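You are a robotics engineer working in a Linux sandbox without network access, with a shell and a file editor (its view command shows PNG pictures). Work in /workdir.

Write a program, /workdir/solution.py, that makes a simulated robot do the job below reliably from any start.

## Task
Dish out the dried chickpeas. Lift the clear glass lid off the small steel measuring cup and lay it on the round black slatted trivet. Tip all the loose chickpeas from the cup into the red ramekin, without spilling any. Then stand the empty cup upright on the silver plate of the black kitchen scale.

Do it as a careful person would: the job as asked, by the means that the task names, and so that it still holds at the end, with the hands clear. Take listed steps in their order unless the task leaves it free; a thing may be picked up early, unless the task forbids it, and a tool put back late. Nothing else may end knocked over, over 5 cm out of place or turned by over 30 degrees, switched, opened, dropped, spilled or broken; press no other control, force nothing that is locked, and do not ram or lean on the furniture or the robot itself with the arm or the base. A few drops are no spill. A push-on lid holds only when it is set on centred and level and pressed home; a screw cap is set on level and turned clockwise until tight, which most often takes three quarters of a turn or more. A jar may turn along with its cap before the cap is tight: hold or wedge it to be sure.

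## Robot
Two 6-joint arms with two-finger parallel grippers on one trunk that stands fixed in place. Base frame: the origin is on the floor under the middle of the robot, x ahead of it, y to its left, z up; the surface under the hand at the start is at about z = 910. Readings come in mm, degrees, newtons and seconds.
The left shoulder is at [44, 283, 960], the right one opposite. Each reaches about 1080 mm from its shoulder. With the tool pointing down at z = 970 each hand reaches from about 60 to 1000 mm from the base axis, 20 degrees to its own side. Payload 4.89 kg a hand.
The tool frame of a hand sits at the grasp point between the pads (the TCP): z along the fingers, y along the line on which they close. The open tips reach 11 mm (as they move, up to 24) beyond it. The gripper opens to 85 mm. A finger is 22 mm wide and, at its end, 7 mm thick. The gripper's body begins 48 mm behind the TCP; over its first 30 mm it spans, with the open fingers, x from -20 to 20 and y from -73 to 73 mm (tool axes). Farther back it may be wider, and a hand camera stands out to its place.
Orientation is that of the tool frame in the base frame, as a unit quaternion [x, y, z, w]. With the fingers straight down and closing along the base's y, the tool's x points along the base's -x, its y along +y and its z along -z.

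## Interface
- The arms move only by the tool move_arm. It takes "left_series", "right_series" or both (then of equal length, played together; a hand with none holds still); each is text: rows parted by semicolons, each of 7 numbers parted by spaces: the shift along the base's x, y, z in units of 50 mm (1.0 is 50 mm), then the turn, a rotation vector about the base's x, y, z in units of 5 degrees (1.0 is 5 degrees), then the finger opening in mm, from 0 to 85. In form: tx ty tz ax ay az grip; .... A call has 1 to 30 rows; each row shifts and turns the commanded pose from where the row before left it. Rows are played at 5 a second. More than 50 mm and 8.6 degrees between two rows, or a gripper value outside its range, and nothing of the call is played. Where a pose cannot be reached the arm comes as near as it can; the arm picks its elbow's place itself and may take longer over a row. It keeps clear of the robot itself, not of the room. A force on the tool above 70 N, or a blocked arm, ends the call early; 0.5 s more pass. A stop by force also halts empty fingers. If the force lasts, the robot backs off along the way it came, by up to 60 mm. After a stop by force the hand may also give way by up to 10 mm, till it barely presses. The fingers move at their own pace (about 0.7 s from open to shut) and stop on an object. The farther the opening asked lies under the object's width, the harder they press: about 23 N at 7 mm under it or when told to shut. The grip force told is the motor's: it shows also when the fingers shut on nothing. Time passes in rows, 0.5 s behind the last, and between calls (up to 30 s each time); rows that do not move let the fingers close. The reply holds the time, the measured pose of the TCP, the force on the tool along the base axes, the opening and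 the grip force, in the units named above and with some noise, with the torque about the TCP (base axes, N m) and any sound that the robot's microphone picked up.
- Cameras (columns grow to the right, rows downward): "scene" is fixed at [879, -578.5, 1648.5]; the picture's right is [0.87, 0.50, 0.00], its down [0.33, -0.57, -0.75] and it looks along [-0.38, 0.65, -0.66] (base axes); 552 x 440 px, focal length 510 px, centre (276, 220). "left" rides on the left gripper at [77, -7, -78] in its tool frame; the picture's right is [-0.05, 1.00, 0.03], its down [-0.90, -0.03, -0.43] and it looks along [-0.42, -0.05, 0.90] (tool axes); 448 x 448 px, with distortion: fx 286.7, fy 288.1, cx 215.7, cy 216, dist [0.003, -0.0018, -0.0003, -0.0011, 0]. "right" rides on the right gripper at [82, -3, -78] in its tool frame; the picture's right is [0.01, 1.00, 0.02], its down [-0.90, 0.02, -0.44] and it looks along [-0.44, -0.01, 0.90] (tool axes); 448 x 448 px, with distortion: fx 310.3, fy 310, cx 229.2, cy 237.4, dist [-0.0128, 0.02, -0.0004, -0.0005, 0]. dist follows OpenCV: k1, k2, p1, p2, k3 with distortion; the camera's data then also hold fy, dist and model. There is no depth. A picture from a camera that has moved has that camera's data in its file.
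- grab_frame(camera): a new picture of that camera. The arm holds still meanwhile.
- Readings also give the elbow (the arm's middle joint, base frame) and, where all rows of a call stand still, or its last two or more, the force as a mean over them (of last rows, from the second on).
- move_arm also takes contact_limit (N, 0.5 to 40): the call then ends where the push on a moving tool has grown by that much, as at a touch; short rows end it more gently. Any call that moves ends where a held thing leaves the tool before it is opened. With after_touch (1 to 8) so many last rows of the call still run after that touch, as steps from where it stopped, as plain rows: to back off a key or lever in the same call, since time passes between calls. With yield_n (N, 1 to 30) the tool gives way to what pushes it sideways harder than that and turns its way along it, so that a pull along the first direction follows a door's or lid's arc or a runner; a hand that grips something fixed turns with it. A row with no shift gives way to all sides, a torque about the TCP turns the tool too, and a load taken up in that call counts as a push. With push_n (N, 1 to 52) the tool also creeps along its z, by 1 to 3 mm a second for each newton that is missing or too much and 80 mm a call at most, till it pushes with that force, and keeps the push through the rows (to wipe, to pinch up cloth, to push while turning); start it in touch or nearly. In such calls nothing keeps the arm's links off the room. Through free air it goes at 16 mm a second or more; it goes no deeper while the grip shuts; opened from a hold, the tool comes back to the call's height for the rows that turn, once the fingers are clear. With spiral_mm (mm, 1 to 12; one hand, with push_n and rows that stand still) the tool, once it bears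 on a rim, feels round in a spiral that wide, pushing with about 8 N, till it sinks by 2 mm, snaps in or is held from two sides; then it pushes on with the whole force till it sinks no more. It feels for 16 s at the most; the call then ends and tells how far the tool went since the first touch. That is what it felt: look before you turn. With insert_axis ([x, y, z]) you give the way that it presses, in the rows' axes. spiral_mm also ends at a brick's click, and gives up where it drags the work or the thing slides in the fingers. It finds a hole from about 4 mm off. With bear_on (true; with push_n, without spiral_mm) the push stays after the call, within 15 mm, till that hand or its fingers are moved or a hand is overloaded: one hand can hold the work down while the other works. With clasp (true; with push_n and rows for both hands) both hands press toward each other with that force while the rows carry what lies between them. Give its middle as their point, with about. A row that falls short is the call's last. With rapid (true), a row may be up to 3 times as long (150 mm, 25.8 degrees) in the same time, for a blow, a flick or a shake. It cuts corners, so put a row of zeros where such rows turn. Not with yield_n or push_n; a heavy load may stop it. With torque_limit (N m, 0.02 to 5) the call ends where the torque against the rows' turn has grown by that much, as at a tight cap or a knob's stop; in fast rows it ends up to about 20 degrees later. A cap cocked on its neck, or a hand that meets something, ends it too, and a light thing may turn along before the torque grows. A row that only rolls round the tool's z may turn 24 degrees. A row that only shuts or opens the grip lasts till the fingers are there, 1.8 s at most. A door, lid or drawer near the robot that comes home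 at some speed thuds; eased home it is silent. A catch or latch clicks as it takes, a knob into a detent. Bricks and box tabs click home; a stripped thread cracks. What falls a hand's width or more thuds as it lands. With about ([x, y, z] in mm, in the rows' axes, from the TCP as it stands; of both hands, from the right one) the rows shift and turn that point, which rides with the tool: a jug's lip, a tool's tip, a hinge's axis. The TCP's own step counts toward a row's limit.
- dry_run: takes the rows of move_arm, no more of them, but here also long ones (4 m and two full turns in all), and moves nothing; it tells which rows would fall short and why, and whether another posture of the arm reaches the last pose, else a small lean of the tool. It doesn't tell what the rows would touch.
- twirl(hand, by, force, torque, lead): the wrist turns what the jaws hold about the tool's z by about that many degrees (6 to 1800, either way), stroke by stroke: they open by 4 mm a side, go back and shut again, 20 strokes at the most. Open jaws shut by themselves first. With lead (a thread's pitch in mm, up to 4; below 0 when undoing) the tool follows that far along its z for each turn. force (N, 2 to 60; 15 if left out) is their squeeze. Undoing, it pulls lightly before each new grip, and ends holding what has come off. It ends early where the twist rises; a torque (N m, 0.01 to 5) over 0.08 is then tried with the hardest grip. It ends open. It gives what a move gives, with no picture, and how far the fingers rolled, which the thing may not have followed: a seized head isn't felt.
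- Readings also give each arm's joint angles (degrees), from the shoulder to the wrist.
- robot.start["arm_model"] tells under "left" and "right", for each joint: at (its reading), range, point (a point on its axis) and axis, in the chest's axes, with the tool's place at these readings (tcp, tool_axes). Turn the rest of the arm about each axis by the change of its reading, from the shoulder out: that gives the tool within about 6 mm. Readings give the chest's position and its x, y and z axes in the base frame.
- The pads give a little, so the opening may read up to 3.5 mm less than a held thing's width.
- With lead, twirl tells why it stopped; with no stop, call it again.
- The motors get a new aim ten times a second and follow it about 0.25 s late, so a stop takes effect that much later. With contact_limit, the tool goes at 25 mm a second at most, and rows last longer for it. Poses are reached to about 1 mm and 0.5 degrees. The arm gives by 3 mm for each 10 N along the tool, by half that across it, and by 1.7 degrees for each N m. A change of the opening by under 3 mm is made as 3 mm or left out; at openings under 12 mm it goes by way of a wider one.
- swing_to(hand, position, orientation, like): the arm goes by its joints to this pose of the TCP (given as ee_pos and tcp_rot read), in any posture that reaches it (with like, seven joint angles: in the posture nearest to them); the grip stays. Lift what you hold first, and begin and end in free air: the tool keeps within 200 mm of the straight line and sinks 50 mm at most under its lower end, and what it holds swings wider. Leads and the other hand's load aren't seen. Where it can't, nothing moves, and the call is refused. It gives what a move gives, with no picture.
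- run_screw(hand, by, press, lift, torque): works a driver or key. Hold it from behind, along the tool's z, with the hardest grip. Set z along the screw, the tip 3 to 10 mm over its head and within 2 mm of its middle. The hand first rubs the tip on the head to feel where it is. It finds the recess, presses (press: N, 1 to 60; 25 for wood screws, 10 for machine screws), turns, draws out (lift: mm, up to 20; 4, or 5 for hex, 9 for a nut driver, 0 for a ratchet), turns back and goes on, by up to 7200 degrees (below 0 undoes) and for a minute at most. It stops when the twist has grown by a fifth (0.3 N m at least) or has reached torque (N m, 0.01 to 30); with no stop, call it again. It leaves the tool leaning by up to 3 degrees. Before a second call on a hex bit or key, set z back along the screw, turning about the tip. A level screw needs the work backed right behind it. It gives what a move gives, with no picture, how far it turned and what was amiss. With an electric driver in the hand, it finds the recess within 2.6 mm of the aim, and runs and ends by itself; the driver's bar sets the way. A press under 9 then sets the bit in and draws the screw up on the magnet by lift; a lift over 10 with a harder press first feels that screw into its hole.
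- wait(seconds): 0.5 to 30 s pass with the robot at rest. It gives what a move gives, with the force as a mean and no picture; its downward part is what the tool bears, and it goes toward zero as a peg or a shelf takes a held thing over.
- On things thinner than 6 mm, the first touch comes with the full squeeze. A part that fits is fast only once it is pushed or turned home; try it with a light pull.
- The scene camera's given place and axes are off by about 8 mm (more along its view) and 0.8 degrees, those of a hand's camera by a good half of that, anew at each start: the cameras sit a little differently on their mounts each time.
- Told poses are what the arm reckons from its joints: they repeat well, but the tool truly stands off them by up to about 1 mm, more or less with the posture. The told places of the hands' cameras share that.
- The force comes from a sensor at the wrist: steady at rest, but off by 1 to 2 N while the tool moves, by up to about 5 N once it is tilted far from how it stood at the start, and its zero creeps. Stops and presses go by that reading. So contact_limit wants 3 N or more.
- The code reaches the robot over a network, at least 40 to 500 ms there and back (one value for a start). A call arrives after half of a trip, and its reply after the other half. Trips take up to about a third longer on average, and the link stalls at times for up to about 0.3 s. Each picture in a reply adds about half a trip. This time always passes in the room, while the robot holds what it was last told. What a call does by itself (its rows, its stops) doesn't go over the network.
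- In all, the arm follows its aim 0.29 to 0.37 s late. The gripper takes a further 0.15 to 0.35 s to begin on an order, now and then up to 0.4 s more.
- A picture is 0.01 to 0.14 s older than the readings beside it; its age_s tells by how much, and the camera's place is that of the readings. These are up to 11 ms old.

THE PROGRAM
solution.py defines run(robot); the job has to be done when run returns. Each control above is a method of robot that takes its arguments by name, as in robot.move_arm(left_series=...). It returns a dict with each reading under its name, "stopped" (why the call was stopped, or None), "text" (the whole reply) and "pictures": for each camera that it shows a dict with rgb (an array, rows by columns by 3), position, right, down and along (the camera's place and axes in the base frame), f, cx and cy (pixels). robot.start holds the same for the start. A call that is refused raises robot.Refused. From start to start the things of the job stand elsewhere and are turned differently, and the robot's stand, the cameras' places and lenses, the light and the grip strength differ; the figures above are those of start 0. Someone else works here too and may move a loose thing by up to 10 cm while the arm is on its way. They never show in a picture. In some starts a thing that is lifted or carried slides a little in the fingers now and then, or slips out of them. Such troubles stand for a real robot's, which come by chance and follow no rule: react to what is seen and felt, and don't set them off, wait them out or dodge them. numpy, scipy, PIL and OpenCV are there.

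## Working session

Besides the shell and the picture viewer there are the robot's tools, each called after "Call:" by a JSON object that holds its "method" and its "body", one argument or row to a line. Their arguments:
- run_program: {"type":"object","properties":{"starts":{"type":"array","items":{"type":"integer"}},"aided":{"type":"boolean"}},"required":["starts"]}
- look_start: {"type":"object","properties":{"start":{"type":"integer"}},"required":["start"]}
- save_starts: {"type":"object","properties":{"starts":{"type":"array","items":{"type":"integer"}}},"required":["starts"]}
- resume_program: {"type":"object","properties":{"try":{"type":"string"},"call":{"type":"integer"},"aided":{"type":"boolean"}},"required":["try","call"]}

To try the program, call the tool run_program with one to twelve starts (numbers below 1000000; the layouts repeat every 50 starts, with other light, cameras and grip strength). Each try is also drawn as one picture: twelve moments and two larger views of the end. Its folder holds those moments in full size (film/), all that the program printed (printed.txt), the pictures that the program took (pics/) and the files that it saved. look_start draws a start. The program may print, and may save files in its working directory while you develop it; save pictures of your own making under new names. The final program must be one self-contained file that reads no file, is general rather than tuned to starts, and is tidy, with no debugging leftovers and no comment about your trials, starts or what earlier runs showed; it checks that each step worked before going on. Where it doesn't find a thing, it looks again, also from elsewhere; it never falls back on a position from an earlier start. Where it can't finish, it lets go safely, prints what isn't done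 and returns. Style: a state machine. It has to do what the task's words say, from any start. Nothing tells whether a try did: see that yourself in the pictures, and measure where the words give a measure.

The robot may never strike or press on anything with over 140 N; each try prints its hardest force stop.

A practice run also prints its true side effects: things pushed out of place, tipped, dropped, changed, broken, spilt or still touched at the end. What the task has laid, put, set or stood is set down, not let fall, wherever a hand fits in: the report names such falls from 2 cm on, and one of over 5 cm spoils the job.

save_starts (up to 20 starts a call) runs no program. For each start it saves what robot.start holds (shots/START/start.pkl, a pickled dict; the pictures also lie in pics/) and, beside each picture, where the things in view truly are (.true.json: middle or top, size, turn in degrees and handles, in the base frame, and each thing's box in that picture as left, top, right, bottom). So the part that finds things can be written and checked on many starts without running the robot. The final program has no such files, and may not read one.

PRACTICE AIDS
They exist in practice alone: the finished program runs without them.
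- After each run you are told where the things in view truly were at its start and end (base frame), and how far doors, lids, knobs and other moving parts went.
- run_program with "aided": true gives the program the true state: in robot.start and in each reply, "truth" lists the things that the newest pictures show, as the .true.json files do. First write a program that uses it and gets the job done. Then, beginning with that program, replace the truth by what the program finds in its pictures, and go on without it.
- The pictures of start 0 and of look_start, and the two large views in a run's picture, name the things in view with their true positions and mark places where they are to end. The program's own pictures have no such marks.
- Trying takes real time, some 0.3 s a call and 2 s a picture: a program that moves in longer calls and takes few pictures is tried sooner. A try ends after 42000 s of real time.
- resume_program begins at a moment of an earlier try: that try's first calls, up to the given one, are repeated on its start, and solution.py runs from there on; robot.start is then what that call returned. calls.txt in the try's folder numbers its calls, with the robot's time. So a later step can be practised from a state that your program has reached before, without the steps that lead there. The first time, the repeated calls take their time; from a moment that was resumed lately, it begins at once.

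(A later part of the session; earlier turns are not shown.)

```bash
cd /workdir && cat dev/p2_cam.py dev/p3_find.py dev/p4_room.py
```

```text
# ---------------------------------------------------------------------------- cameras

def edge_field(light):
    """For each pixel the way across its edge (a unit vector at twice that angle) and its slope."""
    gx, gy = (cv2.Sobel(light, cv2.CV_32F, *order, scale=1 / 8) for order in ((1, 0), (0, 1)))
    xx, yy, xy = ((a * b).mean(axis=2) for a, b in ((gx, gx), (gy, gy), (gx, gy)))
    return np.dstack([xx - yy, 2 * xy]) / (xx + yy + 1e-9)[..., None], np.sqrt(xx + yy)


class Mount:
    """How far a hand camera truly sits off its told place: turn and shift in its own axes."""

    def __init__(self):
        self.error = np.zeros(6)


class Shot:
    """A hand camera's picture, with what is needed to look up points of the room in it."""

    def __init__(self, picture, mount, tool):
        self.mount, self.tool = mount, tool
        self.rgb = picture["rgb"].astype(np.float32)
        self.told_place = np.array(picture["position"], float)
        self.told_axes = np.array([picture[key] for key in ("right", "down", "along")], float).T
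        self.focal = np.array([picture["f"], picture.get("fy", picture["f"])], float)
        self.middle = np.array([picture["cx"], picture["cy"]], float)
        self.dist = np.array(picture.get("dist", np.zeros(5)), float)
        self.light = np.log(cv2.GaussianBlur(self.rgb, (0, 0), 0.7) + 12)
        self.grey = self.light.mean(axis=2)
        across, slope = edge_field(self.light)
        self.sharp = slope / (slope + 0.06)
        self.edges = across * self.sharp[..., None]
        self.free = np.ones(self.grey.shape, np.float32)
        for *centre, radius in Body.GRIPPER:
            self.hide(tool[0] + tool[1] @ centre + (radius + 4) * BALL)

    def frame(self, error=None):
        error = self.mount.error if error is None else error
        return self.told_place + self.told_axes @ error[3:], self.told_axes @ turn_by(error[:3])

    @property
    def place(self):
        return self.frame()[0]

    def project(self, points):
        place, axes = self.frame()
        local = (points - place) @ axes
        x, y = (np.clip(local[..., i] / np.maximum(local[..., 2], 1), -1.5, 1.5) for i in (0, 1))
        k1, k2, p1, p2, k3 = self.dist
        square = np.minimum(x * x + y * y, 2)
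        gain = 1 + square * (k1 + square * (k2 + square * k3))
        bent = np.stack([x * gain + 2 * p1 * x * y + p2 * (square + 2 * x * x),
                         y * gain + 2 * p2 * x * y + p1 * (square + 2 * y * y)], axis=-1)
        return bent * self.focal + self.middle

    def hide(self, points):
        """Mark the pixels behind a body with these corners as showing nothing of the room."""
        points = points[(points - self.place) @ self.told_axes[:, 2] > 10]
        if len(points):
            corners = self.project(points).round().astype(np.int32)
            cv2.fillConvexPoly(self.free, cv2.convexHull(corners), 0)

    def sample(self, points, *layers):
        """The values of each layer (an array as large as the picture) at a grid of points."""
        pixels = self.project(points).astype(np.float32)
        return [cv2.remap(layer, pixels, None, cv2.INTER_LINEAR) for layer in layers]


class Chart:
    """A level grid: its rows run along the base's x, its columns along y."""

    def __init__(self, cell, low=(240, -520), high=(1120, 560)):
        self.cell, self.low = cell, np.array(low, float)
        self.xy = np.stack(np.meshgrid(*(np.arange(a, b, cell, dtype=float)
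                                         for a, b in zip(low, high)), indexing="ij"), axis=-1)

    def points(self, z):
        return np.dstack([self.xy, np.full(self.xy.shape[:2], z)])

    def draw(self, shot, z, layer):
        """The shot as seen from straight above if all it shows lay at that height; and its mask."""
        values, free = shot.sample(self.points(z), layer, shot.free)
        return values, cv2.erode((free > 0.99).astype(np.uint8), np.ones((5, 5), np.uint8)) > 0

    def pattern(self, shot, z):
        """The fine pattern of the drawn shot, without its lighting; and its mask."""
        grey, seen = self.draw(shot, z, shot.grey)
        weight = seen.astype(np.float32)
        fine, coarse = (cv2.GaussianBlur(grey * weight, (0, 0), width / self.cell)
                        / (cv2.GaussianBlur(weight, (0, 0), width / self.cell) + 1e-6)
                        for width in (1.3, 5.0))
        return (fine - coarse) * weight, seen


def match_counter(shots, level, cell, search):
    """Spots of the counter's pattern seen twice: (shot, shot, ray, ray), rays in camera axes."""
    chart = Chart(cell)
    half, slack = int(22 / cell), int(np.ceil(search / cell))
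    box = np.ones((2 * half + 1,) * 2, np.uint8)
    patterns, usable = [], []
    for shot in shots:
        pattern, seen = chart.pattern(shot, level)
        plain = seen & (np.abs(pattern) < 0.15) & (apart(chart.xy, shot.place) < 450)
        patterns.append(np.clip(pattern, -0.06, 0.06))
        usable.append(cv2.erode(plain.astype(np.uint8), box) > 0)
    lattice = np.zeros_like(usable[0])
    edge = half + slack
    lattice[edge:-edge - 1:half, edge:-edge - 1:half] = True
    matches = []
    for a, b in combinations(range(len(shots)), 2):
        frames = shots[a].frame(), shots[b].frame()
        for i, j in np.argwhere(lattice & usable[a] & usable[b]):
            fit = cv2.matchTemplate(patterns[b][i - edge:i + edge + 1, j - edge:j + edge + 1],
                                    patterns[a][i - half:i + half + 1, j - half:j + half + 1],
                                    cv2.TM_CCOEFF_NORMED)
            k, m = np.unravel_index(fit.argmax(), fit.shape)
            if fit[k, m] < 0.55 or min(k, m) == 0 or max(k, m) == 2 * slack:
                continue
            shift = cell * (np.array([k + summit(*fit[k - 1:k + 2, m]),
                                      m + summit(*fit[k, m - 1:m + 2])]) - slack)
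            spots = np.append(chart.xy[i, j], level), np.append(chart.xy[i, j] + shift, level)
            matches.append((a, b, *((spot - place) @ axes
                                    for spot, (place, axes) in zip(spots, frames))))
    return matches


def summit(before, at, after):
    """Where a parabola through three evenly spaced values peaks, from the middle one."""
    return 0.5 * (after - before) / max(2 * at - before - after, 1e-9)


def calibrate(shots, level):
    """Set the mounts' errors so that all shots agree on the counter; return its height, or None."""
    mounts = list(dict.fromkeys(shot.mount for shot in shots))
    owner = [mounts.index(shot.mount) for shot in shots]
    spread = np.concatenate([np.tile([0.5, 0.5, 0.5, 4.0, 4.0, 7.0], len(mounts)),
                             np.tile([0.04] * 3 + [0.35] * 3, len(shots))])

    def misfit(values):
        errors = values[1:].reshape(-1, 6)
        places, axes = stack([shot.frame(errors[owner[k]] + errors[len(mounts) + k])
                              for k, shot in enumerate(shots)])
        spots = []
        for index, rays in ((first, first_rays), (second, second_rays)):
            ways = np.einsum("nij,nj->ni", axes[index], rays)
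            spots.append(places[index] + ways * ((values[0] - places[index, 2]) / ways[:, 2])[:, None])
        return (spots[0] - spots[1])[:, :2]

    values = np.append(level, np.zeros(len(spread)))
    for cell, search, tolerances in ((2.0, 32, (16, 8, 4, 2)), (1.25, 5, (2, 1, 0.6))):
        matches = match_counter(shots, values[0], cell, search)
        if len(matches) < 80:
            return None
        first, second, first_rays, second_rays = (np.array(column) for column in zip(*matches))
        for tolerance in tolerances:
            weight = 1 / tolerance / (1 + dot(misfit(values), misfit(values)) / tolerance ** 2)
            values = least_squares(
                lambda v: np.append(misfit(v) * weight[:, None], v[1:] / spread), values,
                x_scale=np.append(5.0, spread), method="lm", max_nfev=3 * (len(values) + 1)).x
        for mount, error in zip(mounts, values[1:].reshape(-1, 6)):
            mount.error = error
    agreed = np.linalg.norm(misfit(values), axis=1) < 1.0
    counts = np.bincount(np.append(first[agreed], second[agreed]), minlength=len(shots))
    tied = np.bincount(owner, counts >= 10)
    STAT.append((len(matches), agreed.mean().round(2), np.median(np.linalg.norm(misfit(values), axis=1)).round(2), counts, (values[1:]/spread)[12:].std().round(2)))  # DEBUG
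    return values[0] if agreed.mean() > 0.5 and tied.min() >= 3 else None


# ---------------------------------------------------------------------------- round things

@dataclass(frozen=True)
class Kind:
    """A sort of round thing: its usual size, the circles (radius, height) that its edges draw,
    and a test of its colours that gives 1 or more where they are right."""
    name: str
    radius: float
    height: float
    circles: tuple
    looks: object = None
    least: float = 0.3          # the least share of its circles that has to show
    skirt: float = 0.0          # how far the rest of it reaches beyond the radius
    floors: tuple = (0,)        # the heights over the counter at which it may stand


@dataclass(frozen=True, eq=False)
class Thing:
    """A round thing as it was seen; foot is the middle of its underside."""
    kind: Kind
    foot: np.ndarray
    axes: np.ndarray
    size: float = 1.0
    score: float = 0.0

    def at(self, local):
        return self.foot + self.size * np.asarray(local) @ self.axes.T

    @property
    def top(self):
        return self.at(self.kind.height * UP)

    @property
    def radius(self):
        return self.size * self.kind.radius

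    @property
    def lean(self):
        return np.degrees(np.arccos(np.clip(self.axes[2, 2], -1, 1)))

    def into(self, pose):
        """The thing as seen from that pose's frame."""
        return replace(self, foot=(self.foot - pose[0]) @ pose[1], axes=pose[1].T @ self.axes)

    def out_of(self, pose):
        return replace(self, foot=pose[0] + pose[1] @ self.foot, axes=pose[1] @ self.axes)


def tones(shots, thing, *rings):
    """Colours along these circles of a thing, at the places where all of them are in view."""
    samples = [shot.sample(thing.at(circles(rings)), shot.light, shot.free) for shot in shots]
    return np.concatenate([light[:, free.min(axis=0) > 0.99] for light, free in samples], axis=1)


def tint(colours, channel):
    return 1.5 * (colours[..., channel] - colours.mean(axis=-1))


def share(flags):
    return flags.sum() / (flags.size + 4)


def has_gasket(shots, lid):
    blue = tint(tones(shots, lid, (43, 6), (43, 7.5), (42, 8), (48, 4), (35, 17)), 2)
    return share(blue[:3].max(axis=0) - blue[3:].max(axis=0) > 0.08) / 0.15


def has_red_rim(shots, ramekin):
    red = tint(tones(shots, ramekin, (34, 44), *((radius, 44) for radius in range(40, 48))), 0)
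    return share(red[1:].max(axis=0) - red[0] > 0.12) / 0.35


def is_steel(shots, cup):
    rim = tones(shots, cup, (39, 52), (40.5, 52), (42, 52), (44, 52))
    coloured = np.maximum(tint(rim, 0) - 0.4, tint(rim, 2) - 0.3).max(axis=0) > 0
    return share(~coloured) / 0.8


def has_slats(shots, trivet):
    points = trivet.at(circles([(radius, 17) for radius in range(20, 80, 7)]))
    samples = [shot.sample(points, shot.edges, shot.free) for shot in shots]
    aligned = sum(np.linalg.norm(edges[free > 0.99].sum(axis=0)) for edges, free in samples)
    return aligned / (sum(free.sum() for _, free in samples) + 30) / 0.115


def is_bright_on_dark(shots, plate):
    inside, outside = tones(shots, plate, (46, 19), (57, 19)).mean(axis=-1)
    return share(inside - outside > 0.2) / 0.7


RAMEKIN = Kind("ramekin", 44.5, 46, ((42.5, 44), (44.5, 43), (41, 45.5)), has_red_rim)
TRIVET = Kind("trivet", 90, 18, ((90.5, 13.5), (82.5, 15.5)), has_slats)
PLATE = Kind("scale", 51.5, 19.5, ((51.5, 19),), is_bright_on_dark, least=0.45, skirt=62)
CUP = Kind("cup", 39, 52, ((39, 52),), is_steel, least=0.4, floors=(0, PLATE.height))
LID = Kind("lid", 50.5, 17, ((50.5, 4.7), (43, 8), (42, 12), (39.5, 16.5)), has_gasket,
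           least=0.18, floors=(0, TRIVET.height, CUP.height))
BYSTANDERS = (Kind("large bowl", 74, 92, ((73.5, 87), (71.5, 91.5), (69, 89.5))),
              Kind("small bowl", 65, 70, ((58, 67), (63.5, 68))),
              Kind("pan", 100, 130, ((98, 127.5),), least=0.35))


def outline(shots, lines):
    """How well sets of lines (set, line, point, xyz) run along edges in the shots: 0 to 1."""
    total, seen = 0.0, 0.15 * lines[0, ..., 0].size
    for shot in shots:
        pixels = shot.project(lines).astype(np.float32)
        u, v = unit(np.gradient(pixels, axis=2) + 1e-6).reshape(len(lines), -1, 2).transpose(2, 0, 1)
        edges, free = (cv2.remap(layer, pixels.reshape(len(lines), -1, 2), None, cv2.INTER_LINEAR)
                       for layer in (shot.edges, shot.free))
        total += dot(edges[..., 0] * (v * v - u * u) - edges[..., 1] * 2 * u * v, free)
        seen += free.sum(axis=1)
    return total / seen


def showing(shots, thing):
    """The shots that show a good part of the thing."""
    rim = thing.at(circles(thing.kind.circles[:1]))
    return [shot for shot in shots if shot.sample(rim, shot.free)[0].mean() > 0.3]


def refine(shots, thing, shift=2.0, rise=0.0, size=0.015, lean=0.0, tries=120):
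    """Fit the thing's circles to the edges; the figures say how far each value may be off."""
    spread = np.array([shift, shift, rise, size, lean, lean])
    local = circles(thing.kind.circles)
    chance = np.random.default_rng(0)
    best = np.zeros(6)
    for reach in (1.0, 0.6, 0.35, 0.2, 0.1):
        values = best + reach * spread * np.vstack([np.zeros(6), chance.normal(size=(tries, 6))])
        axes = thing.axes @ turn("x", values[:, 4]) @ turn("y", values[:, 5])
        feet = (thing.foot + values[:, :3] @ thing.axes.T
                + thing.kind.height * (thing.axes[:, 2] - axes[:, :, 2]))
        sizes = thing.size + values[:, 3]
        scores = outline(shots, feet[:, None, None]
                         + local @ (axes * sizes[:, None, None]).transpose(0, 2, 1)[:, None])
        k = np.argmax(scores)
        best = values[k]
    return Thing(thing.kind, feet[k], axes[k], sizes[k], scores[k])


def circle_map(shots, chart, radius, z):
    """For each cell of the chart: how well a level circle round it runs along edges."""
    half = int(1.06 * radius / chart.cell) + 3
    rows, columns = np.mgrid[-half:half + 1, -half:half + 1] * chart.cell
    band = np.exp(-0.5 * ((np.hypot(rows, columns) - radius) / (0.5 + 0.015 * radius)) ** 2)
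    band /= band.sum()
    twice = 2 * np.arctan2(rows, columns)
    field = np.zeros(chart.xy.shape[:2] + (3,), np.float32)
    for shot in shots:
        light, seen = chart.draw(shot, z, shot.light)
        across, slope = edge_field(light)
        field += np.dstack([across * (seen * slope / (slope + 0.06))[..., None], seen])
    first, second, seen = (cv2.filter2D(field[..., i], -1, band * wave, borderType=cv2.BORDER_CONSTANT)
                           for i, wave in enumerate((np.cos(twice), np.sin(twice), 1.0)))
    return (first + second) / (seen + 0.2 * np.sqrt(len(shots)))


def find_all(shots, kind, floor, near=None, within=130):
    """Things of that kind standing at height floor, the clearest first."""
    reach = within + 1.1 * kind.radius
    chart = Chart(2.0) if near is None else Chart(1.0, near[:2] - reach, near[:2] + reach)
    fit = np.mean([circle_map(shots, chart, radius, floor + height)
                   for radius, height in kind.circles[:2]], axis=0)
    if near is not None:
        fit[apart(chart.xy, near) > within] = 0
    peaks = (fit == ndimage.maximum_filter(fit, int(40 / chart.cell))) & (fit > 0.4 * kind.least)
    found = []
    for spot in chart.xy[peaks][np.argsort(-fit[peaks])[:8]]:
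        thing = Thing(kind, np.append(spot, floor), np.eye(3))
        views = showing(shots, thing)
        STAT.append([spot, fit[tuple(((spot-chart.low)/chart.cell).round().astype(int))], kind.looks(views, thing) if views and kind.looks else 0, None, 0])  # DEBUG
        if views and (kind.looks is None or kind.looks(views, thing) > 0.5):
            thing = refine(views, thing)
            STAT[-1][3:] = thing, kind.looks(views, thing) if kind.looks else 1  # DEBUG
            if thing.score > kind.least and (kind.looks is None or kind.looks(views, thing) >= 1):
                found.append(thing)
    return sorted(found, key=lambda thing: -thing.score)


def fit_lid(shots, lid, trivet):
    """The lid measured closely: it lies level, or else it leans on the trivet's edge."""
    fits = [refine(shots, lid, shift=0.7, rise=1, size=0.005)]
    if -10 < apart(lid.foot, trivet.foot) - trivet.radius < lid.radius:
        leaning = Thing(LID, np.append(lid.foot[:2], trivet.foot[2] + 10),
                        turn_by(12 * heading(bearing(lid.foot - trivet.foot) + 90)))
        fits.append(refine(shots, leaning, shift=1.5, rise=1.5, size=0.01, lean=3, tries=400))
    return max(fits, key=lambda fit: fit.score)


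def with_handle(shots, cup):
    """The cup with its x axis along its handle, or None where no handle shows."""
    sides = np.array([[(x, side * 7.4, 50.5) for x in range(50, 104, 2)]
                      for side in (-1, 1)])
    ways = turn("z", np.arange(0, 360, 0.5))
    scores = outline(shots, cup.foot + cup.size * sides @ ways.transpose(0, 2, 1)[:, None])
    STAT.append((scores.max(), np.roll(scores, -scores.argmax())[40:-40].max()))  # DEBUG
    return replace(cup, axes=ways[scores.argmax()]) if scores.max() > 0.2 else None


def fit_held_cup(shot, cup):
    """Where the cup sits now, from its rim and the edge of its bottom."""
    rim = replace(CUP, circles=((39.2, 52), (38.2, 52), (36.5, 52)))
    bottom = replace(CUP, circles=((35.5, 1), (37, 1)))
    cup = refine([shot], replace(cup, kind=rim), shift=3, rise=1.5, size=0, tries=500)
    cup = refine([shot], replace(cup, kind=bottom), shift=0, size=0, lean=6, tries=300)
    return replace(cup, kind=CUP)


def grainy_area(shot, vessel):
    """How much of the smooth vessel's inside shows round grains, in mm^2."""
    opening = shot.project(vessel.at(circles([(0.85 * vessel.kind.radius, vessel.kind.height)])[0]))
    inside = cv2.fillConvexPoly(np.zeros(shot.grey.shape), opening.round().astype(np.int32), 1)
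    scale = shot.focal[0] / np.linalg.norm(vessel.foot - shot.place)
    down, right = (slope * inside * scale
                   for slope in np.gradient(cv2.GaussianBlur(shot.grey, (0, 0), 1.3 * scale)))
    xx, yy, xy = (cv2.GaussianBlur(a * b, (0, 0), 3.5 * scale)
                  for a, b in ((right, right), (down, down), (right, down)))
    all_ways = np.sqrt(np.maximum(xx + yy - np.hypot(xx - yy, 2 * xy), 0))
    STAT.append(all_ways.max())  # DEBUG
    return (all_ways > 0.03).sum() / scale ** 2


# ---------------------------------------------------------------------------- the room

class Room:
    """What stands on the counter: the job's things, other round things, and unknown clutter."""

    CLUTTER = 80        # height taken for whatever hides the counter and is no known thing

    def __init__(self, shots, level, things):
        self.level, self.things, self.others = level, things, []
        seen = [thing for kind in BYSTANDERS for thing in find_all(shots, kind, level)]
        for thing in sorted(seen, key=lambda thing: -thing.score):
            if all(apart(thing.foot, other.foot) > 0.75 * (thing.radius + other.radius)
                   for other in [*things.values(), *self.others]):
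                self.others.append(thing)
        self.chart = Chart(2.0)
        unknown = ~bare_counter(shots, self.chart, level)
        for thing in things.values():
            unknown &= apart(self.chart.xy, thing.foot) > thing.radius + thing.kind.skirt + 20
        unknown = cv2.morphologyEx(unknown.astype(np.uint8), cv2.MORPH_OPEN,
                                   cv2.getStructuringElement(cv2.MORPH_ELLIPSE, (23, 23)))
        self.to_clutter = ndimage.distance_transform_edt(unknown == 0) * self.chart.cell - 10

    def distance(self, points):
        """From each point to the nearest surface."""
        cells = np.moveaxis((points[..., :2] - self.chart.low) / self.chart.cell, -1, 0)
        blocks = [(ndimage.map_coordinates(self.to_clutter, cells, order=0, mode="nearest"),
                   self.level + self.CLUTTER)]
        blocks += [(apart(points, thing.foot) - thing.radius - thing.kind.skirt, thing.top[2])
                   for thing in [*self.things.values(), *self.others]]
        nearest = points[..., 2] - self.level
        for beside, top in blocks:
            nearest = np.minimum(nearest, np.hypot(beside.clip(0), (points[..., 2] - top).clip(0)))
        return nearest

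    def without(self, kind):
        room = copy(self)
        room.things = {other: thing for other, thing in self.things.items() if other is not kind}
        return room

    def unsure_of(self, kind):
        """The room in which that thing may stand anywhere within 100 mm of its noted place."""
        room = self.without(kind)
        room.things[kind] = replace(self.things[kind], kind=replace(kind, skirt=kind.skirt + 100))
        return room


def bare_counter(shots, chart, level):
    """The cells of the chart where several shots show the same pattern at the counter's height."""
    def around(values):
        return cv2.GaussianBlur(values, (0, 0), 7 / chart.cell)

    patterns, seen = zip(*(chart.pattern(shot, level) for shot in shots))
    patterns = [np.clip(pattern, -0.05, 0.05) for pattern in patterns]
    strength = [np.sqrt(around(pattern ** 2) + 1e-6) for pattern in patterns]
    return sum((around(patterns[a] * patterns[b]) > 0.65 * strength[a] * strength[b])
               & seen[a] & seen[b] for a, b in combinations(range(len(shots)), 2)) >= 2
```

```bash
cd /workdir && cat dev/p5_arm.py
```

```text
# ---------------------------------------------------------------------------- moving an arm

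class Trouble(Exception):
    """Something did not go as it should."""


class Arm:
    """One arm with its gripper and camera. load is the held thing, in the tool frame."""

    def __init__(self, robot, name):
        self.robot, self.name, self.side = robot, name, 1 if name == "left" else -1
        self.grip, self.load, self.mount = OPEN, None, Mount()
        self.read(robot.start)
        picture = robot.start["pictures"][name]
        self.camera = (picture["position"] - self.pose[0]) @ self.pose[1]
        self.sight, self.picture_down = (picture[key] @ self.pose[1] for key in ("along", "down"))
        self.body = Body(robot.start["arm_model"][name], np.array(robot.start["chest position"]),
                         self.camera)

    def read(self, reply):
        self.pose = (np.array(reply[self.name + "_ee_pos"], float),
                     Rotation.from_quat(reply[self.name + "_tcp_rot"]).as_matrix())
        self.gap = reply[self.name + "_finger_gap"]

    @property
    def held(self):
        """The load in the base frame."""
        return self.load.out_of(self.pose)

    @property
    def lost_load(self):
        return self.load is not None and self.gap < self.grip + 8

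    def play(self, poses, **limits):
        """One call of move_arm through these poses; returns why it was stopped, or None."""
        rows = [[*((p1 - p0) / 50), *(turn_between(r0, r1) / 5), self.grip]
                for (p0, r0), (p1, r1) in zip([self.pose] + poses, poses)]
        series = ";".join(" ".join(f"{value:.5f}" for value in row) for row in rows)
        try:
            reply = self.robot.move_arm(**{self.name + "_series": series}, **limits)
        except self.robot.Refused as refusal:
            raise Trouble(f"a move was refused: {refusal}") from refusal
        self.read(reply)
        trace(self, reply, poses)  # DEBUG
        if self.lost_load:
            raise Trouble(f"the {self.load.kind.name} slipped out of the fingers")
        return reply["stopped"]

    def follow(self, poses, step=40, swing=7):
        """Go through the poses, by at most step mm and swing degrees a row."""
        while poses:
            fine = subdivide([self.pose] + poses, step, swing)
            part, poses = fine[:29], fine[29:]
            stopped = self.play(part + part[-1:])
            if (np.linalg.norm(part[-1][0] - self.pose[0]) > 6
                    or np.linalg.norm(turn_between(self.pose[1], part[-1][1])) > 3):
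                raise Trouble(stopped or f"the {self.name} arm fell short")

    def shift(self, by, step=15):
        self.follow([(self.pose[0] + by, self.pose[1])], step)

    def feel(self, pose, step=2.5, force=4):
        """Go slowly to the pose; returns whether a touch ended the move."""
        fine = subdivide([self.pose, pose], step, 2) + [pose]
        return any(self.play(fine[k:k + 30], contact_limit=force) for k in range(0, len(fine), 30))

    def close_on(self, thing, width):
        """Shut the fingers; returns whether they hold something of that width."""
        self.grip = width - 22
        self.play([self.pose] * 2)
        if abs(self.gap - width) < 6:
            self.load = thing.into(self.pose)
        return self.load is not None

    def let_go(self):
        self.grip, self.load = OPEN, None
        self.play([self.pose] * 2)

    def back_off(self):
        self.shift(30 * (UP - self.pose[1][:, 2]), 10)

    def look(self):
        """Take a shot. A held cup is measured anew in it, as it may have slid."""
        shot = Shot(self.robot.grab_frame(camera=self.name)["pictures"][self.name],
                    self.mount, self.pose)
        if self.load:
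            kind = self.load.kind
            if kind is CUP:
                self.load = fit_held_cup(shot, self.held).into(self.pose)
            shot.hide(self.held.at(circles([(kind.radius + 3, kind.circles[0][1])])))
        keep(self, shot)  # DEBUG
        return shot

    def viewing(self, target, rotation, distance):
        """The pose from which the camera sees the target that far off, past any load."""
        ray = unit(self.sight - (0.27 if self.load else 0.05) * self.picture_down)
        return target - rotation @ self.camera - distance * (rotation @ ray), rotation

    def holding(self, foot, axes):
        """The pose (or stacked poses) that give the load this foot and these axes."""
        rotation = axes @ self.load.axes.T
        return foot - rotation @ self.load.foot, rotation

    def clearance(self, poses, room, bulk=None):
        """Gap to the room for stacked poses; bulk is the balls of the load that count."""
        positions, rotations = poses
        if self.load:
            bulk = BULK[self.load.kind] if bulk is None else bulk
            bulk = np.column_stack([self.load.at(bulk[:, :3]), bulk[:, 3]])
        gap, roll = self.body.clearance(positions.reshape(-1, 3), rotations.reshape(-1, 3, 3),
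                                        room, bulk)
        gap, roll = gap.reshape(positions.shape[:-1]), roll.reshape(positions.shape[:-1])
        if gap.ndim == 2:       # each row is a path, which can't roll through the wrist's stop
            gap[:, 1:][np.abs(np.diff(roll)) > 180] = -np.inf
        return gap

    def rolling(self, poses, start=None):
        """How far the wrist rolls to each of the stacked poses, from where it is or from start."""
        return abs(self.body.solve(*poses)[1] - self.body.solve(*stack([start or self.pose]))[1])

    def ways_to(self, goal, level):
        """Ways to the pose, the lowest first: a load goes round things rather than over them.

        Where the wrist can't follow those, the hand is drawn in and held more upright, and at
        last it is turned the long way round.
        """
        (start, rotation), end = self.pose, goal[0]
        spin = turn_between(rotation, goal[1])
        aside = heading(bearing(end - start) + 90)
        inward = heading(bearing(self.body.base - (start + end) / 2))

        def way(height, bow, upright=0, round_by=0):
            first, last = (np.append(p[:2], max(p[2], level + height)) for p in (start, end))
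            bends = np.linalg.norm(spin) / 120 + np.linalg.norm(bow) / 20 + upright / 2
            poses = [(first, rotation)]
            for part in np.linspace(0, 1, 2 + int(bends))[1:-1]:
                turned = turn("z", part * round_by) @ turn_by(part * spin) @ rotation
                poses.append((first + part * (last - first) + 2 * np.sqrt(part - part ** 2) * bow,
                              turn_by(upright * np.cross(UP, turned[:, 2])) @ turned))
            return poses + [(last, goal[1])]

        heights = (0, 110, 125, 140, 160, 180, 210, 250)
        bows = (0, 50, -50, 100, -100, 150, -150) if self.load else (0,)
        for height, bow in product(heights, bows):
            yield way(height, bow * aside)
        for round_by in (0, -360 * np.sign(spin[2])):
            for height, arch, bow in product(heights, (0, 70), range(0, 361, 60)):
                yield way(height, arch * UP + bow * inward, 20, round_by)

    def travel(self, goal, room):
        """Go to the pose by the first way that is well clear of everything, else the clearest."""
        here, there = self.clearance(stack([self.pose, goal]), room)
        needed = min(0, here - 3, max(there, TIGHT) - 3)
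        best, least = None, np.inf
        for way in self.ways_to(goal, room.level):
            gaps = self.clearance(stack(way[:1] + subdivide(way, 12, 5)), room)
            squeeze = np.sum((15 - gaps).clip(0) ** 2)
            if gaps.min() > needed and squeeze < least:
                best, least = way, squeeze
                widest = gaps.min()  # DEBUG
            if least < 10:
                break
        if best is None:
            raise Trouble(f"the {self.name} arm finds no free way")
        note('travel', len(best), widest, 'mid', (best[len(best) // 2][0] - room.level * UP).round())  # DEBUG
        self.follow(best + [goal], *((20, 5) if self.load else (40, 7)))

    def look_at(self, target, rotation, distance, room):
        """Take a shot of the target, turning and drawing back as far as the room demands."""
        turns, extras = choices(range(0, 360, 5), range(0, 170, 10))
        views = self.viewing(target, turn("z", turns) @ rotation, distance + extras[:, None])
        cost = 0.05 * self.rolling(views, self.viewing(target, rotation, distance)) + 0.025 * extras
        best = roomiest(np.minimum(self.clearance(views, room), 15), cost, "look")
        self.travel((views[0][best], views[1][best]), room)
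        return self.look()


def roomiest(gaps, cost, what):
    """Index of the choice with most room for its cost."""
    if gaps.max() < TIGHT:
        raise Trouble(f"there is no room to {what}")
    best = np.argmax(np.where(gaps < TIGHT, -np.inf, np.minimum(gaps, 25) - cost))  # DEBUG
    what == 'look' or note('choice', what, best, gaps[best], gaps.max())  # DEBUG
    return np.argmax(np.where(gaps < TIGHT, -np.inf, np.minimum(gaps, 25) - cost))


def ball_ring(radius, height, size):
    return [(*point, size) for point in circles([(radius, height)])[0, ::6]]


HANDLE = np.array([(x, 0, 50, 11) for x in range(50, 120, 17)], float)
BULK = {LID: np.array(ball_ring(44, 7, 9) + ball_ring(20, 8, 8)),
        CUP: np.vstack([ball_ring(29, 11, 12) + ball_ring(28, 40, 13), HANDLE])}
```

```bash
cd /workdir && cat dev/p6_job.py
```

```text
# ---------------------------------------------------------------------------- the job

COUNTER = 910.0         # about; the survey measures it
# Views of the survey for the left arm (the right one's are mirrored): x, y, yaw, slant.
SURVEY = ((760, 80, 0, 30), (780, 300, 0, 30), (560, 250, 0, 10), (520, 200, 90, 0),
          (700, 240, 90, 0), (700, -40, 125, -20), (480, 0, 125, -5))
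CHICKPEA = 300          # the grainy area that one makes, in mm^2
CUP_HOLD = 46 * UP      # where the fingers hold the cup
POURING_GRIP = 53       # their slant for pouring, which swings it to about as much the other way
STEEP_GRIP = 15         # their slant where the cup is hemmed in
TIPPING = (*range(84, 92, 2), *range(92, 116))      # the cup's tilt, row by row
SHAKING = (115, 119) * 6

LAY = "laying the lid on the trivet"
POUR = "tipping the chickpeas into the ramekin"
STAND = "standing the cup on the scale"


def facing(yaw, slant):
    """The tool's orientation in which its camera looks that far off the vertical, toward yaw."""
    return turn("z", yaw) @ turn("y", 26 - slant) @ DOWN


def cup_grip(side, slant):
    """The tool's orientation in the cup's frame, with the hand that many degrees off the handle."""
    return turn("z", side) @ turn("y", slant) @ DOWN


def pouring(arm, ramekin, tilt, way, first, last, rise):
    """The poses that tilt the cup toward way, with its lip low over the ramekin.

    On the way down the cup rolls about its own axis, from first to last degrees off that way.
    Over the last degrees it goes up by rise, which makes room for the hand.
    """
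    cup = arm.load
    roll = last + (first - last) * np.clip(1 - tilt / 80, 0, 1)
    tipped = turn("z", way) @ turn("y", tilt)
    angle = np.radians(np.maximum(tilt, 1))
    over = (7 + np.minimum(62 * np.cos(angle), 32 / np.tan(angle)).clip(0)
            + rise * np.interp(tilt, (106, 119), (0, 1)))
    lip = ramekin.top + over[..., None] * UP - 15 * heading(way)
    return arm.holding(lip - tipped @ (cup.size * np.array([CUP.radius, 0, CUP.height])),
                       tipped @ turn("z", -roll - bearing(cup.axes[2])))


def plan_pouring(arm, ramekin, room, ways=range(0, 360, 10), firsts=range(-120, 121, 30),
                 lasts=range(-30, 31, 15), rises=(0, 30)):
    """The best way, first, last and rise for pouring, out of these."""
    _, first, last, rise = plans = choices(ways, firsts, lasts, rises)
    tilts = np.array([0, 15, 30, 45, 60, 70, 80, 90, 98, 106, 112, 119])
    positions, rotations = pouring(arm, ramekin, tilts, *plans[..., None])
    gaps = arm.clearance((positions, rotations), room, HANDLE).min(axis=1)
    cost = (0.1 * abs(last) + 0.03 * abs(first - last) + 0.12 * rise
            + 0.05 * arm.rolling((positions[:, 0], rotations[:, 0])))
    return plans[:, roomiest(np.minimum(gaps, 15), cost, "pour")]


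def carrying(arm, way):
    """The tool's orientation that holds the cup level, with the fingers pointing toward way."""
    return turn("z", way - bearing(arm.load.axes[2])) @ arm.load.axes.T


def plan_standing(arm, plate, room):
    """The best way for the fingers to point as they stand the cup on the plate."""
    ways = np.arange(0, 360, 5)
    positions, rotations = arm.holding(plate.top, carrying(arm, ways) @ arm.load.axes)
    gaps = np.min([arm.clearance((positions + back * (UP - heading(ways)), rotations), room, HANDLE)
                   for back in (0, 40, 80)], axis=0)
    gaps = ndimage.minimum_filter(gaps, 5, mode="wrap")
    return ways[roomiest(gaps, 0.08 * arm.rolling((positions, rotations)), "stand the cup")]


class Job:
    """The state machine: each state is a method that returns the next state, or None to end."""

    TRIES = 7

    def __init__(self, robot):
        self.robot = robot
        self.left, self.right = Arm(robot, "left"), Arm(robot, "right")
        self.room = None
        self.to_do = {LAY, POUR, STAND}
        self.tries = Counter()

    def run(self):
        state = self.decide
        while state:
            note('STATE', state.__name__)  # DEBUG
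            try:
                state = state()
            except Trouble as trouble:
                print(f"{state.__name__}: {trouble}")
                note('TROUBLE', trouble)  # DEBUG
                state = self.recover

    def next_step(self):
        """The state that serves the first step not done, given what the hands hold."""
        if self.room is None:
            return self.survey
        if LAY in self.to_do:
            return self.lay_lid if self.left.load else self.take_lid
        if not self.to_do:
            return self.check_lid
        if not self.right.load:
            return self.take_cup
        to_handle, _, upward = self.right.load.axes[2]      # the way that the fingers point
        slanted = upward > -0.73
        if POUR in self.to_do:
            return self.pour if slanted and to_handle < -0.45 else self.move_cup
        return self.move_cup if slanted and self.scale_is_hemmed_in else self.stand_cup

    @property
    def scale_is_hemmed_in(self):
        return self.tries[self.stand_cup] >= 3

    # ---- states

    def decide(self):
        """Go on with the job, unless the step at hand has been tried too often."""
        state = self.next_step()
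        self.tries[state] += 1
        return state if self.tries[state] <= self.TRIES else self.give_up

    def survey(self):
        """Look over the counter with both hands, set the cameras right and find everything."""
        again, shots = self.tries[self.survey] - 1, []
        for arm in (self.right, self.left):
            self.make_way(arm)
            for x, y, yaw, slant in SURVEY:
                target = np.array([x - 15 * again, arm.side * y, COUNTER])
                arm.follow([arm.viewing(target, facing(arm.side * (yaw - 12 * again), slant), 440)])
                shots.append(arm.look())
        level = calibrate(shots, COUNTER)
        if level is None:
            raise Trouble("the pictures don't agree on the counter")
        things = {}
        for kind, floor in ((PLATE, 0), (TRIVET, 0), (RAMEKIN, 0), (LID, CUP.height)):
            found = [thing for thing in find_all(shots, kind, level + floor)
                     if all(apart(thing.foot, other.foot) > 70 for other in things.values())]
            if not found:
                raise Trouble(f"the {kind.name} is not found")
            things[kind] = found[0]
            judge(found[0])  # DEBUG
        things[CUP] = Thing(CUP, things[LID].foot - CUP.height * UP, np.eye(3))
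        self.room = Room(shots, level, things)
        return self.decide

    def take_lid(self):
        """The lid lies plug up: the fingers go down beside the plug till they touch its flange."""
        arm = self.left
        self.make_way(arm)
        lid, shots = self.locate(arm, LID, [facing(80, 26), facing(-90, 26)], 175)
        lid = fit_lid(shots, lid, self.room.things[TRIVET])
        judge(lid)  # DEBUG
        normal = lid.axes[:, 2]
        yaws = np.arange(-60, 121, 10)
        rotations = lid.axes @ turn("z", yaws) @ DOWN
        gaps = arm.clearance((np.tile(lid.top + 6 * UP, (len(yaws), 1)), rotations),
                             self.room.without(LID))
        rotation = rotations[roomiest(gaps, 0.02 * abs(yaws), "take the lid")]
        above = lid.top + 32 * normal, rotation
        arm.travel(above, self.room)
        self.confirm(arm, lid, 2.5)
        touched = arm.feel((lid.top - 7 * normal, rotation))
        note('lid touch', touched, arm.pose[0] - lid.top)  # DEBUG
        if not touched or arm.pose[0][2] > lid.top[2] + 6:
            arm.follow([above], 10)
            raise Trouble("the fingers didn't come down on the lid's flange")
        arm.shift(3 * normal)
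        self.pick_up(arm, lid, 79.5, above)
        arm.shift(25 * UP, 8)
        return self.decide

    def lay_lid(self):
        arm = self.left
        hand = turn("z", -bearing(-arm.load.axes[0])) @ arm.load.axes.T
        trivet, _ = self.locate(arm, TRIVET, [hand], 180)
        rest = trivet.top - hand @ arm.load.foot, hand
        arm.travel((rest[0] + 45 * UP, hand), self.room)
        self.confirm(arm, trivet, 8)
        arm.shift(-27 * UP)
        self.set_down(arm, rest)
        return self.check_lid

    def check_lid(self):
        """The lid has to lie flat and wholly on the trivet."""
        self.make_way(self.left)
        self.locate(self.left, TRIVET, [facing(0, 26)], 230)
        lid, _ = self.locate(self.left, LID, [facing(0, 26), facing(90, 26)], 190)
        if not self.rests_on(lid, TRIVET, 35):
            self.to_do.add(LAY)
            raise Trouble("the lid doesn't lie on the trivet")
        self.to_do.discard(LAY)
        return self.decide if self.to_do else self.finish

    def take_cup(self):
        """Take the cup under its rim: from the handle's side for pouring, else as there is room."""
        arm = self.right
        self.make_way(arm)
        cup, shots = self.locate(arm, CUP, [facing(-70, 10), facing(-120, -15)], 220)
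        cup = with_handle(shots, cup)
        if cup is None:
            raise Trouble("the cup's handle is not found")
        judge(cup)  # DEBUG
        middle = cup.at(CUP_HOLD)
        sides, slants = choices(np.r_[-40:41:4, 140:221:4], (POURING_GRIP, STEEP_GRIP))
        rotations = cup.axes @ cup_grip(sides, slants)
        gaps = np.min([arm.clearance((middle - back * rotations[:, :, 2], rotations),
                                     self.room.without(CUP)) for back in (0, 25, 50)], axis=0)
        pours = (slants == POURING_GRIP) & (sides <= 40)
        caution = 2 * self.tries[self.take_cup] * pours
        cost = np.where(pours, 0.15 * abs(sides + 32), 50) + 3 * slants * self.scale_is_hemmed_in
        rotation = rotations[roomiest(gaps - caution, cost, "take the cup")]
        before = middle - 45 * rotation[:, 2], rotation
        arm.travel(before, self.room)
        self.confirm(arm, cup, 3)
        touched = arm.feel((middle, rotation), step=5, force=5)
        if touched and np.linalg.norm(arm.pose[0] - middle) > 4:
            arm.follow([before], 10)
            raise Trouble("the fingers met something on their way round the cup")
        self.pick_up(arm, cup, 78, before)
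        arm.shift(64 * UP, 10)
        return self.decide

    def move_cup(self):
        """A cup that isn't held right for the next step is put down, to be taken anew."""
        self.put_aside(self.right)
        return self.decide

    def pour(self):
        """Tilt the cup over the ramekin till it is empty."""
        arm = self.right
        way, first, _, _ = plan_pouring(arm, self.room.things[RAMEKIN], self.room)
        ramekin, _ = self.locate(arm, RAMEKIN, [carrying(arm, way - first)], 205)
        plan = plan_pouring(arm, ramekin, self.room)
        note('plan', plan)  # DEBUG

        def tilting(*tilts):
            return list(zip(*pouring(arm, ramekin, np.array(tilts), *plan)))

        arm.travel(tilting(0)[0], self.room)
        try:
            arm.follow(tilting(*range(5, 61, 5)), 15, 6)
            ramekin = self.confirm(arm, ramekin, 6)
            arm.follow(tilting(*range(60, 85, 2)), 5, 3)
            arm.look()
            for tilts in (TIPPING, SHAKING, SHAKING):
                way, first, last, _ = plan
                plan = plan_pouring(arm, ramekin, self.room, way + np.arange(-15, 16, 5), [first],
                                    [last], range(0, 51, 5))
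                note('plan', plan)  # DEBUG
                arm.follow(tilting(*tilts), 5, 5)
                self.robot.wait(seconds=1)
                left_over = grainy_area(arm.look(), arm.held)
                note('left over', left_over)  # DEBUG
                if left_over < 0.5 * CHICKPEA and arm.held.lean > 111:
                    break
            arm.follow(tilting(*range(115, 44, -5)), 15, 6)
            arrived = grainy_area(arm.look(), ramekin)
            note('arrived', arrived)  # DEBUG
            if left_over > 4 * CHICKPEA or arrived < 7 * CHICKPEA:
                raise Trouble("the chickpeas are not all in the ramekin")
            self.to_do.discard(POUR)
        finally:
            if not arm.lost_load:
                arm.follow(tilting(*range(round(arm.held.lean), 0, -5), 0), 15, 6)
        return self.decide

    def stand_cup(self):
        arm = self.right
        way = plan_standing(arm, self.room.things[PLATE], self.room)
        for distance in (245, 205):
            plate, _ = self.locate(arm, PLATE, [carrying(arm, way)], distance)
            way = plan_standing(arm, plate, self.room)
        rest = arm.holding(plate.top, carrying(arm, way) @ arm.load.axes)
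        arm.travel((rest[0] + 18 * UP, rest[1]), self.room)
        self.set_down(arm, rest)
        return self.check_cup

    def check_cup(self):
        """The cup has to stand wholly on the plate."""
        cup, _ = self.locate(self.right, CUP, [self.right.pose[1]], 190)
        if not self.rests_on(cup, PLATE, 15):
            raise Trouble("the cup doesn't stand on the scale's plate")
        self.to_do.discard(STAND)
        return self.decide

    def recover(self):
        """After trouble: a hand that has lost its load opens and rises."""
        for arm in (self.left, self.right):
            if arm.lost_load:
                self.robot.wait(seconds=1)
                below = np.append(arm.held.foot[:2], self.room.level + max(arm.load.kind.floors))
                self.room.things[arm.load.kind] = replace(arm.load, foot=below, axes=np.eye(3))
                arm.let_go()
                arm.shift(40 * UP)
        return self.decide

    def give_up(self):
        """Set down whatever is held: on a free part of the counter, or else right below."""
        for arm in (self.left, self.right):
            if arm.load:
                with suppress(Trouble):
                    self.put_aside(arm)
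            if arm.load:
                with suppress(Trouble):
                    arm.feel((np.append(arm.pose[0][:2], self.room.level), arm.pose[1]))
                with suppress(Trouble):
                    arm.let_go()
                    arm.back_off()
        return self.finish

    def finish(self):
        for arm in (self.left, self.right):
            with suppress(Trouble):
                self.make_way(arm)
        undone = [step for step in (LAY, POUR, STAND) if step in self.to_do]
        print("Not done: " + "; ".join(undone) + "." if undone else "The job is done.")

    # ---- what the states share

    def make_way(self, arm):
        """Park the other arm, high up at its own side."""
        other = self.left if arm is self.right else self.right
        park = np.array([340, other.side * 520, COUNTER + 380])
        if np.linalg.norm(other.pose[0] - park) < 20:
            return
        if self.room:
            other.travel((park, DOWN), self.room)
        else:
            other.follow([(park, DOWN)])

    def spot(self, shots, kind, within):
        """Find a thing near where it was last seen and note its place; None if it isn't there."""
        last = self.room.things[kind]
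        found = [thing for floor in kind.floors
                 for thing in find_all(shots, kind, self.room.level + floor, last.foot, within)]
        if not found:
            note('not spotted', kind.name)  # DEBUG
            return None
        best = max(found, key=lambda thing: thing.score - 2 * abs(thing.size - last.size))
        judge(best, found, shots)  # DEBUG
        self.room.things[kind] = best
        return best

    def locate(self, arm, kind, rotations, distance):
        """Measure a thing from close by; where it is missed, look from farther off and aside."""
        misses = 0
        for attempt in range(7):
            expected = self.room.things[kind]
            shots = [arm.look_at(expected.top, turn("z", 15 * (attempt % 3)) @ rotation,
                                 distance + 50 * min(misses, 3), self.room.unsure_of(kind))
                     for rotation in rotations]
            thing = self.spot(shots, kind, 130 + 30 * misses)
            if thing and apart(thing.foot, expected.foot) < 25:
                return thing, shots
            misses = 0 if thing else misses + 1
        raise Trouble(f"the {kind.name} is not found")

    def confirm(self, arm, thing, tolerance):
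        """A last look from where the hand is: the thing must not have been moved."""
        now = refine([arm.look()], thing, shift=2.5, size=0.005)
        note('confirm', thing.kind.name, now.score / thing.score, apart(now.foot, thing.foot))  # DEBUG
        if now.score < 0.62 * thing.score or apart(now.foot, thing.foot) > tolerance:
            raise Trouble(f"the {thing.kind.name} is no longer where it was")
        return now

    def rests_on(self, thing, kind, tolerance):
        support = self.room.things[kind].top
        return apart(thing.foot, support) < tolerance and abs(thing.foot[2] - support[2]) < 5

    def pick_up(self, arm, thing, width, retreat):
        if not arm.close_on(thing, thing.size * width):
            arm.let_go()
            arm.follow([retreat], 10)
            raise Trouble(f"the fingers didn't get hold of the {thing.kind.name}")
        del self.room.things[thing.kind]

    def set_down(self, arm, rest):
        """Lower the load till it touches, which it has to do near that pose, and let go."""
        start = arm.pose
        touched = arm.feel((rest[0] - 9 * UP, rest[1]), step=2)
        note('set', touched, arm.pose[0] - rest[0])  # DEBUG
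        if not touched or arm.pose[0][2] > rest[0][2] + 15:
            arm.follow([start], 10)
            raise Trouble(f"the {arm.load.kind.name} didn't touch down where it should")
        self.room.things[arm.load.kind] = arm.held
        arm.let_go()
        arm.back_off()

    def put_aside(self, arm):
        """Set the load down on the counter nearby, where a slanted hand has room to take it."""
        held = arm.held
        distances, ways, turns = choices(range(0, 300, 25), range(0, 360, 15), range(-180, 180, 20))
        feet = np.append(held.foot[:2], self.room.level) + distances[:, None] * heading(ways)
        axes = turn("z", bearing(held.axes[:, 0]) + turns)
        positions, rotations = arm.holding(feet, axes)
        gaps = np.minimum(
            arm.clearance((positions + 25 * UP, rotations), self.room),
            arm.body.clearance(feet + CUP_HOLD, axes @ cup_grip(-32, POURING_GRIP), self.room)[0])
        best = roomiest(gaps, 0.02 * (distances + abs(turns)), f"set the {held.kind.name} down")
        arm.travel((positions[best] + 25 * UP, rotations[best]), self.room)
        arm.look()
        self.set_down(arm, arm.holding(feet[best], axes[best]))


def run(robot):
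    return debug_run(robot)  # DEBUG
    Job(robot).run()
```

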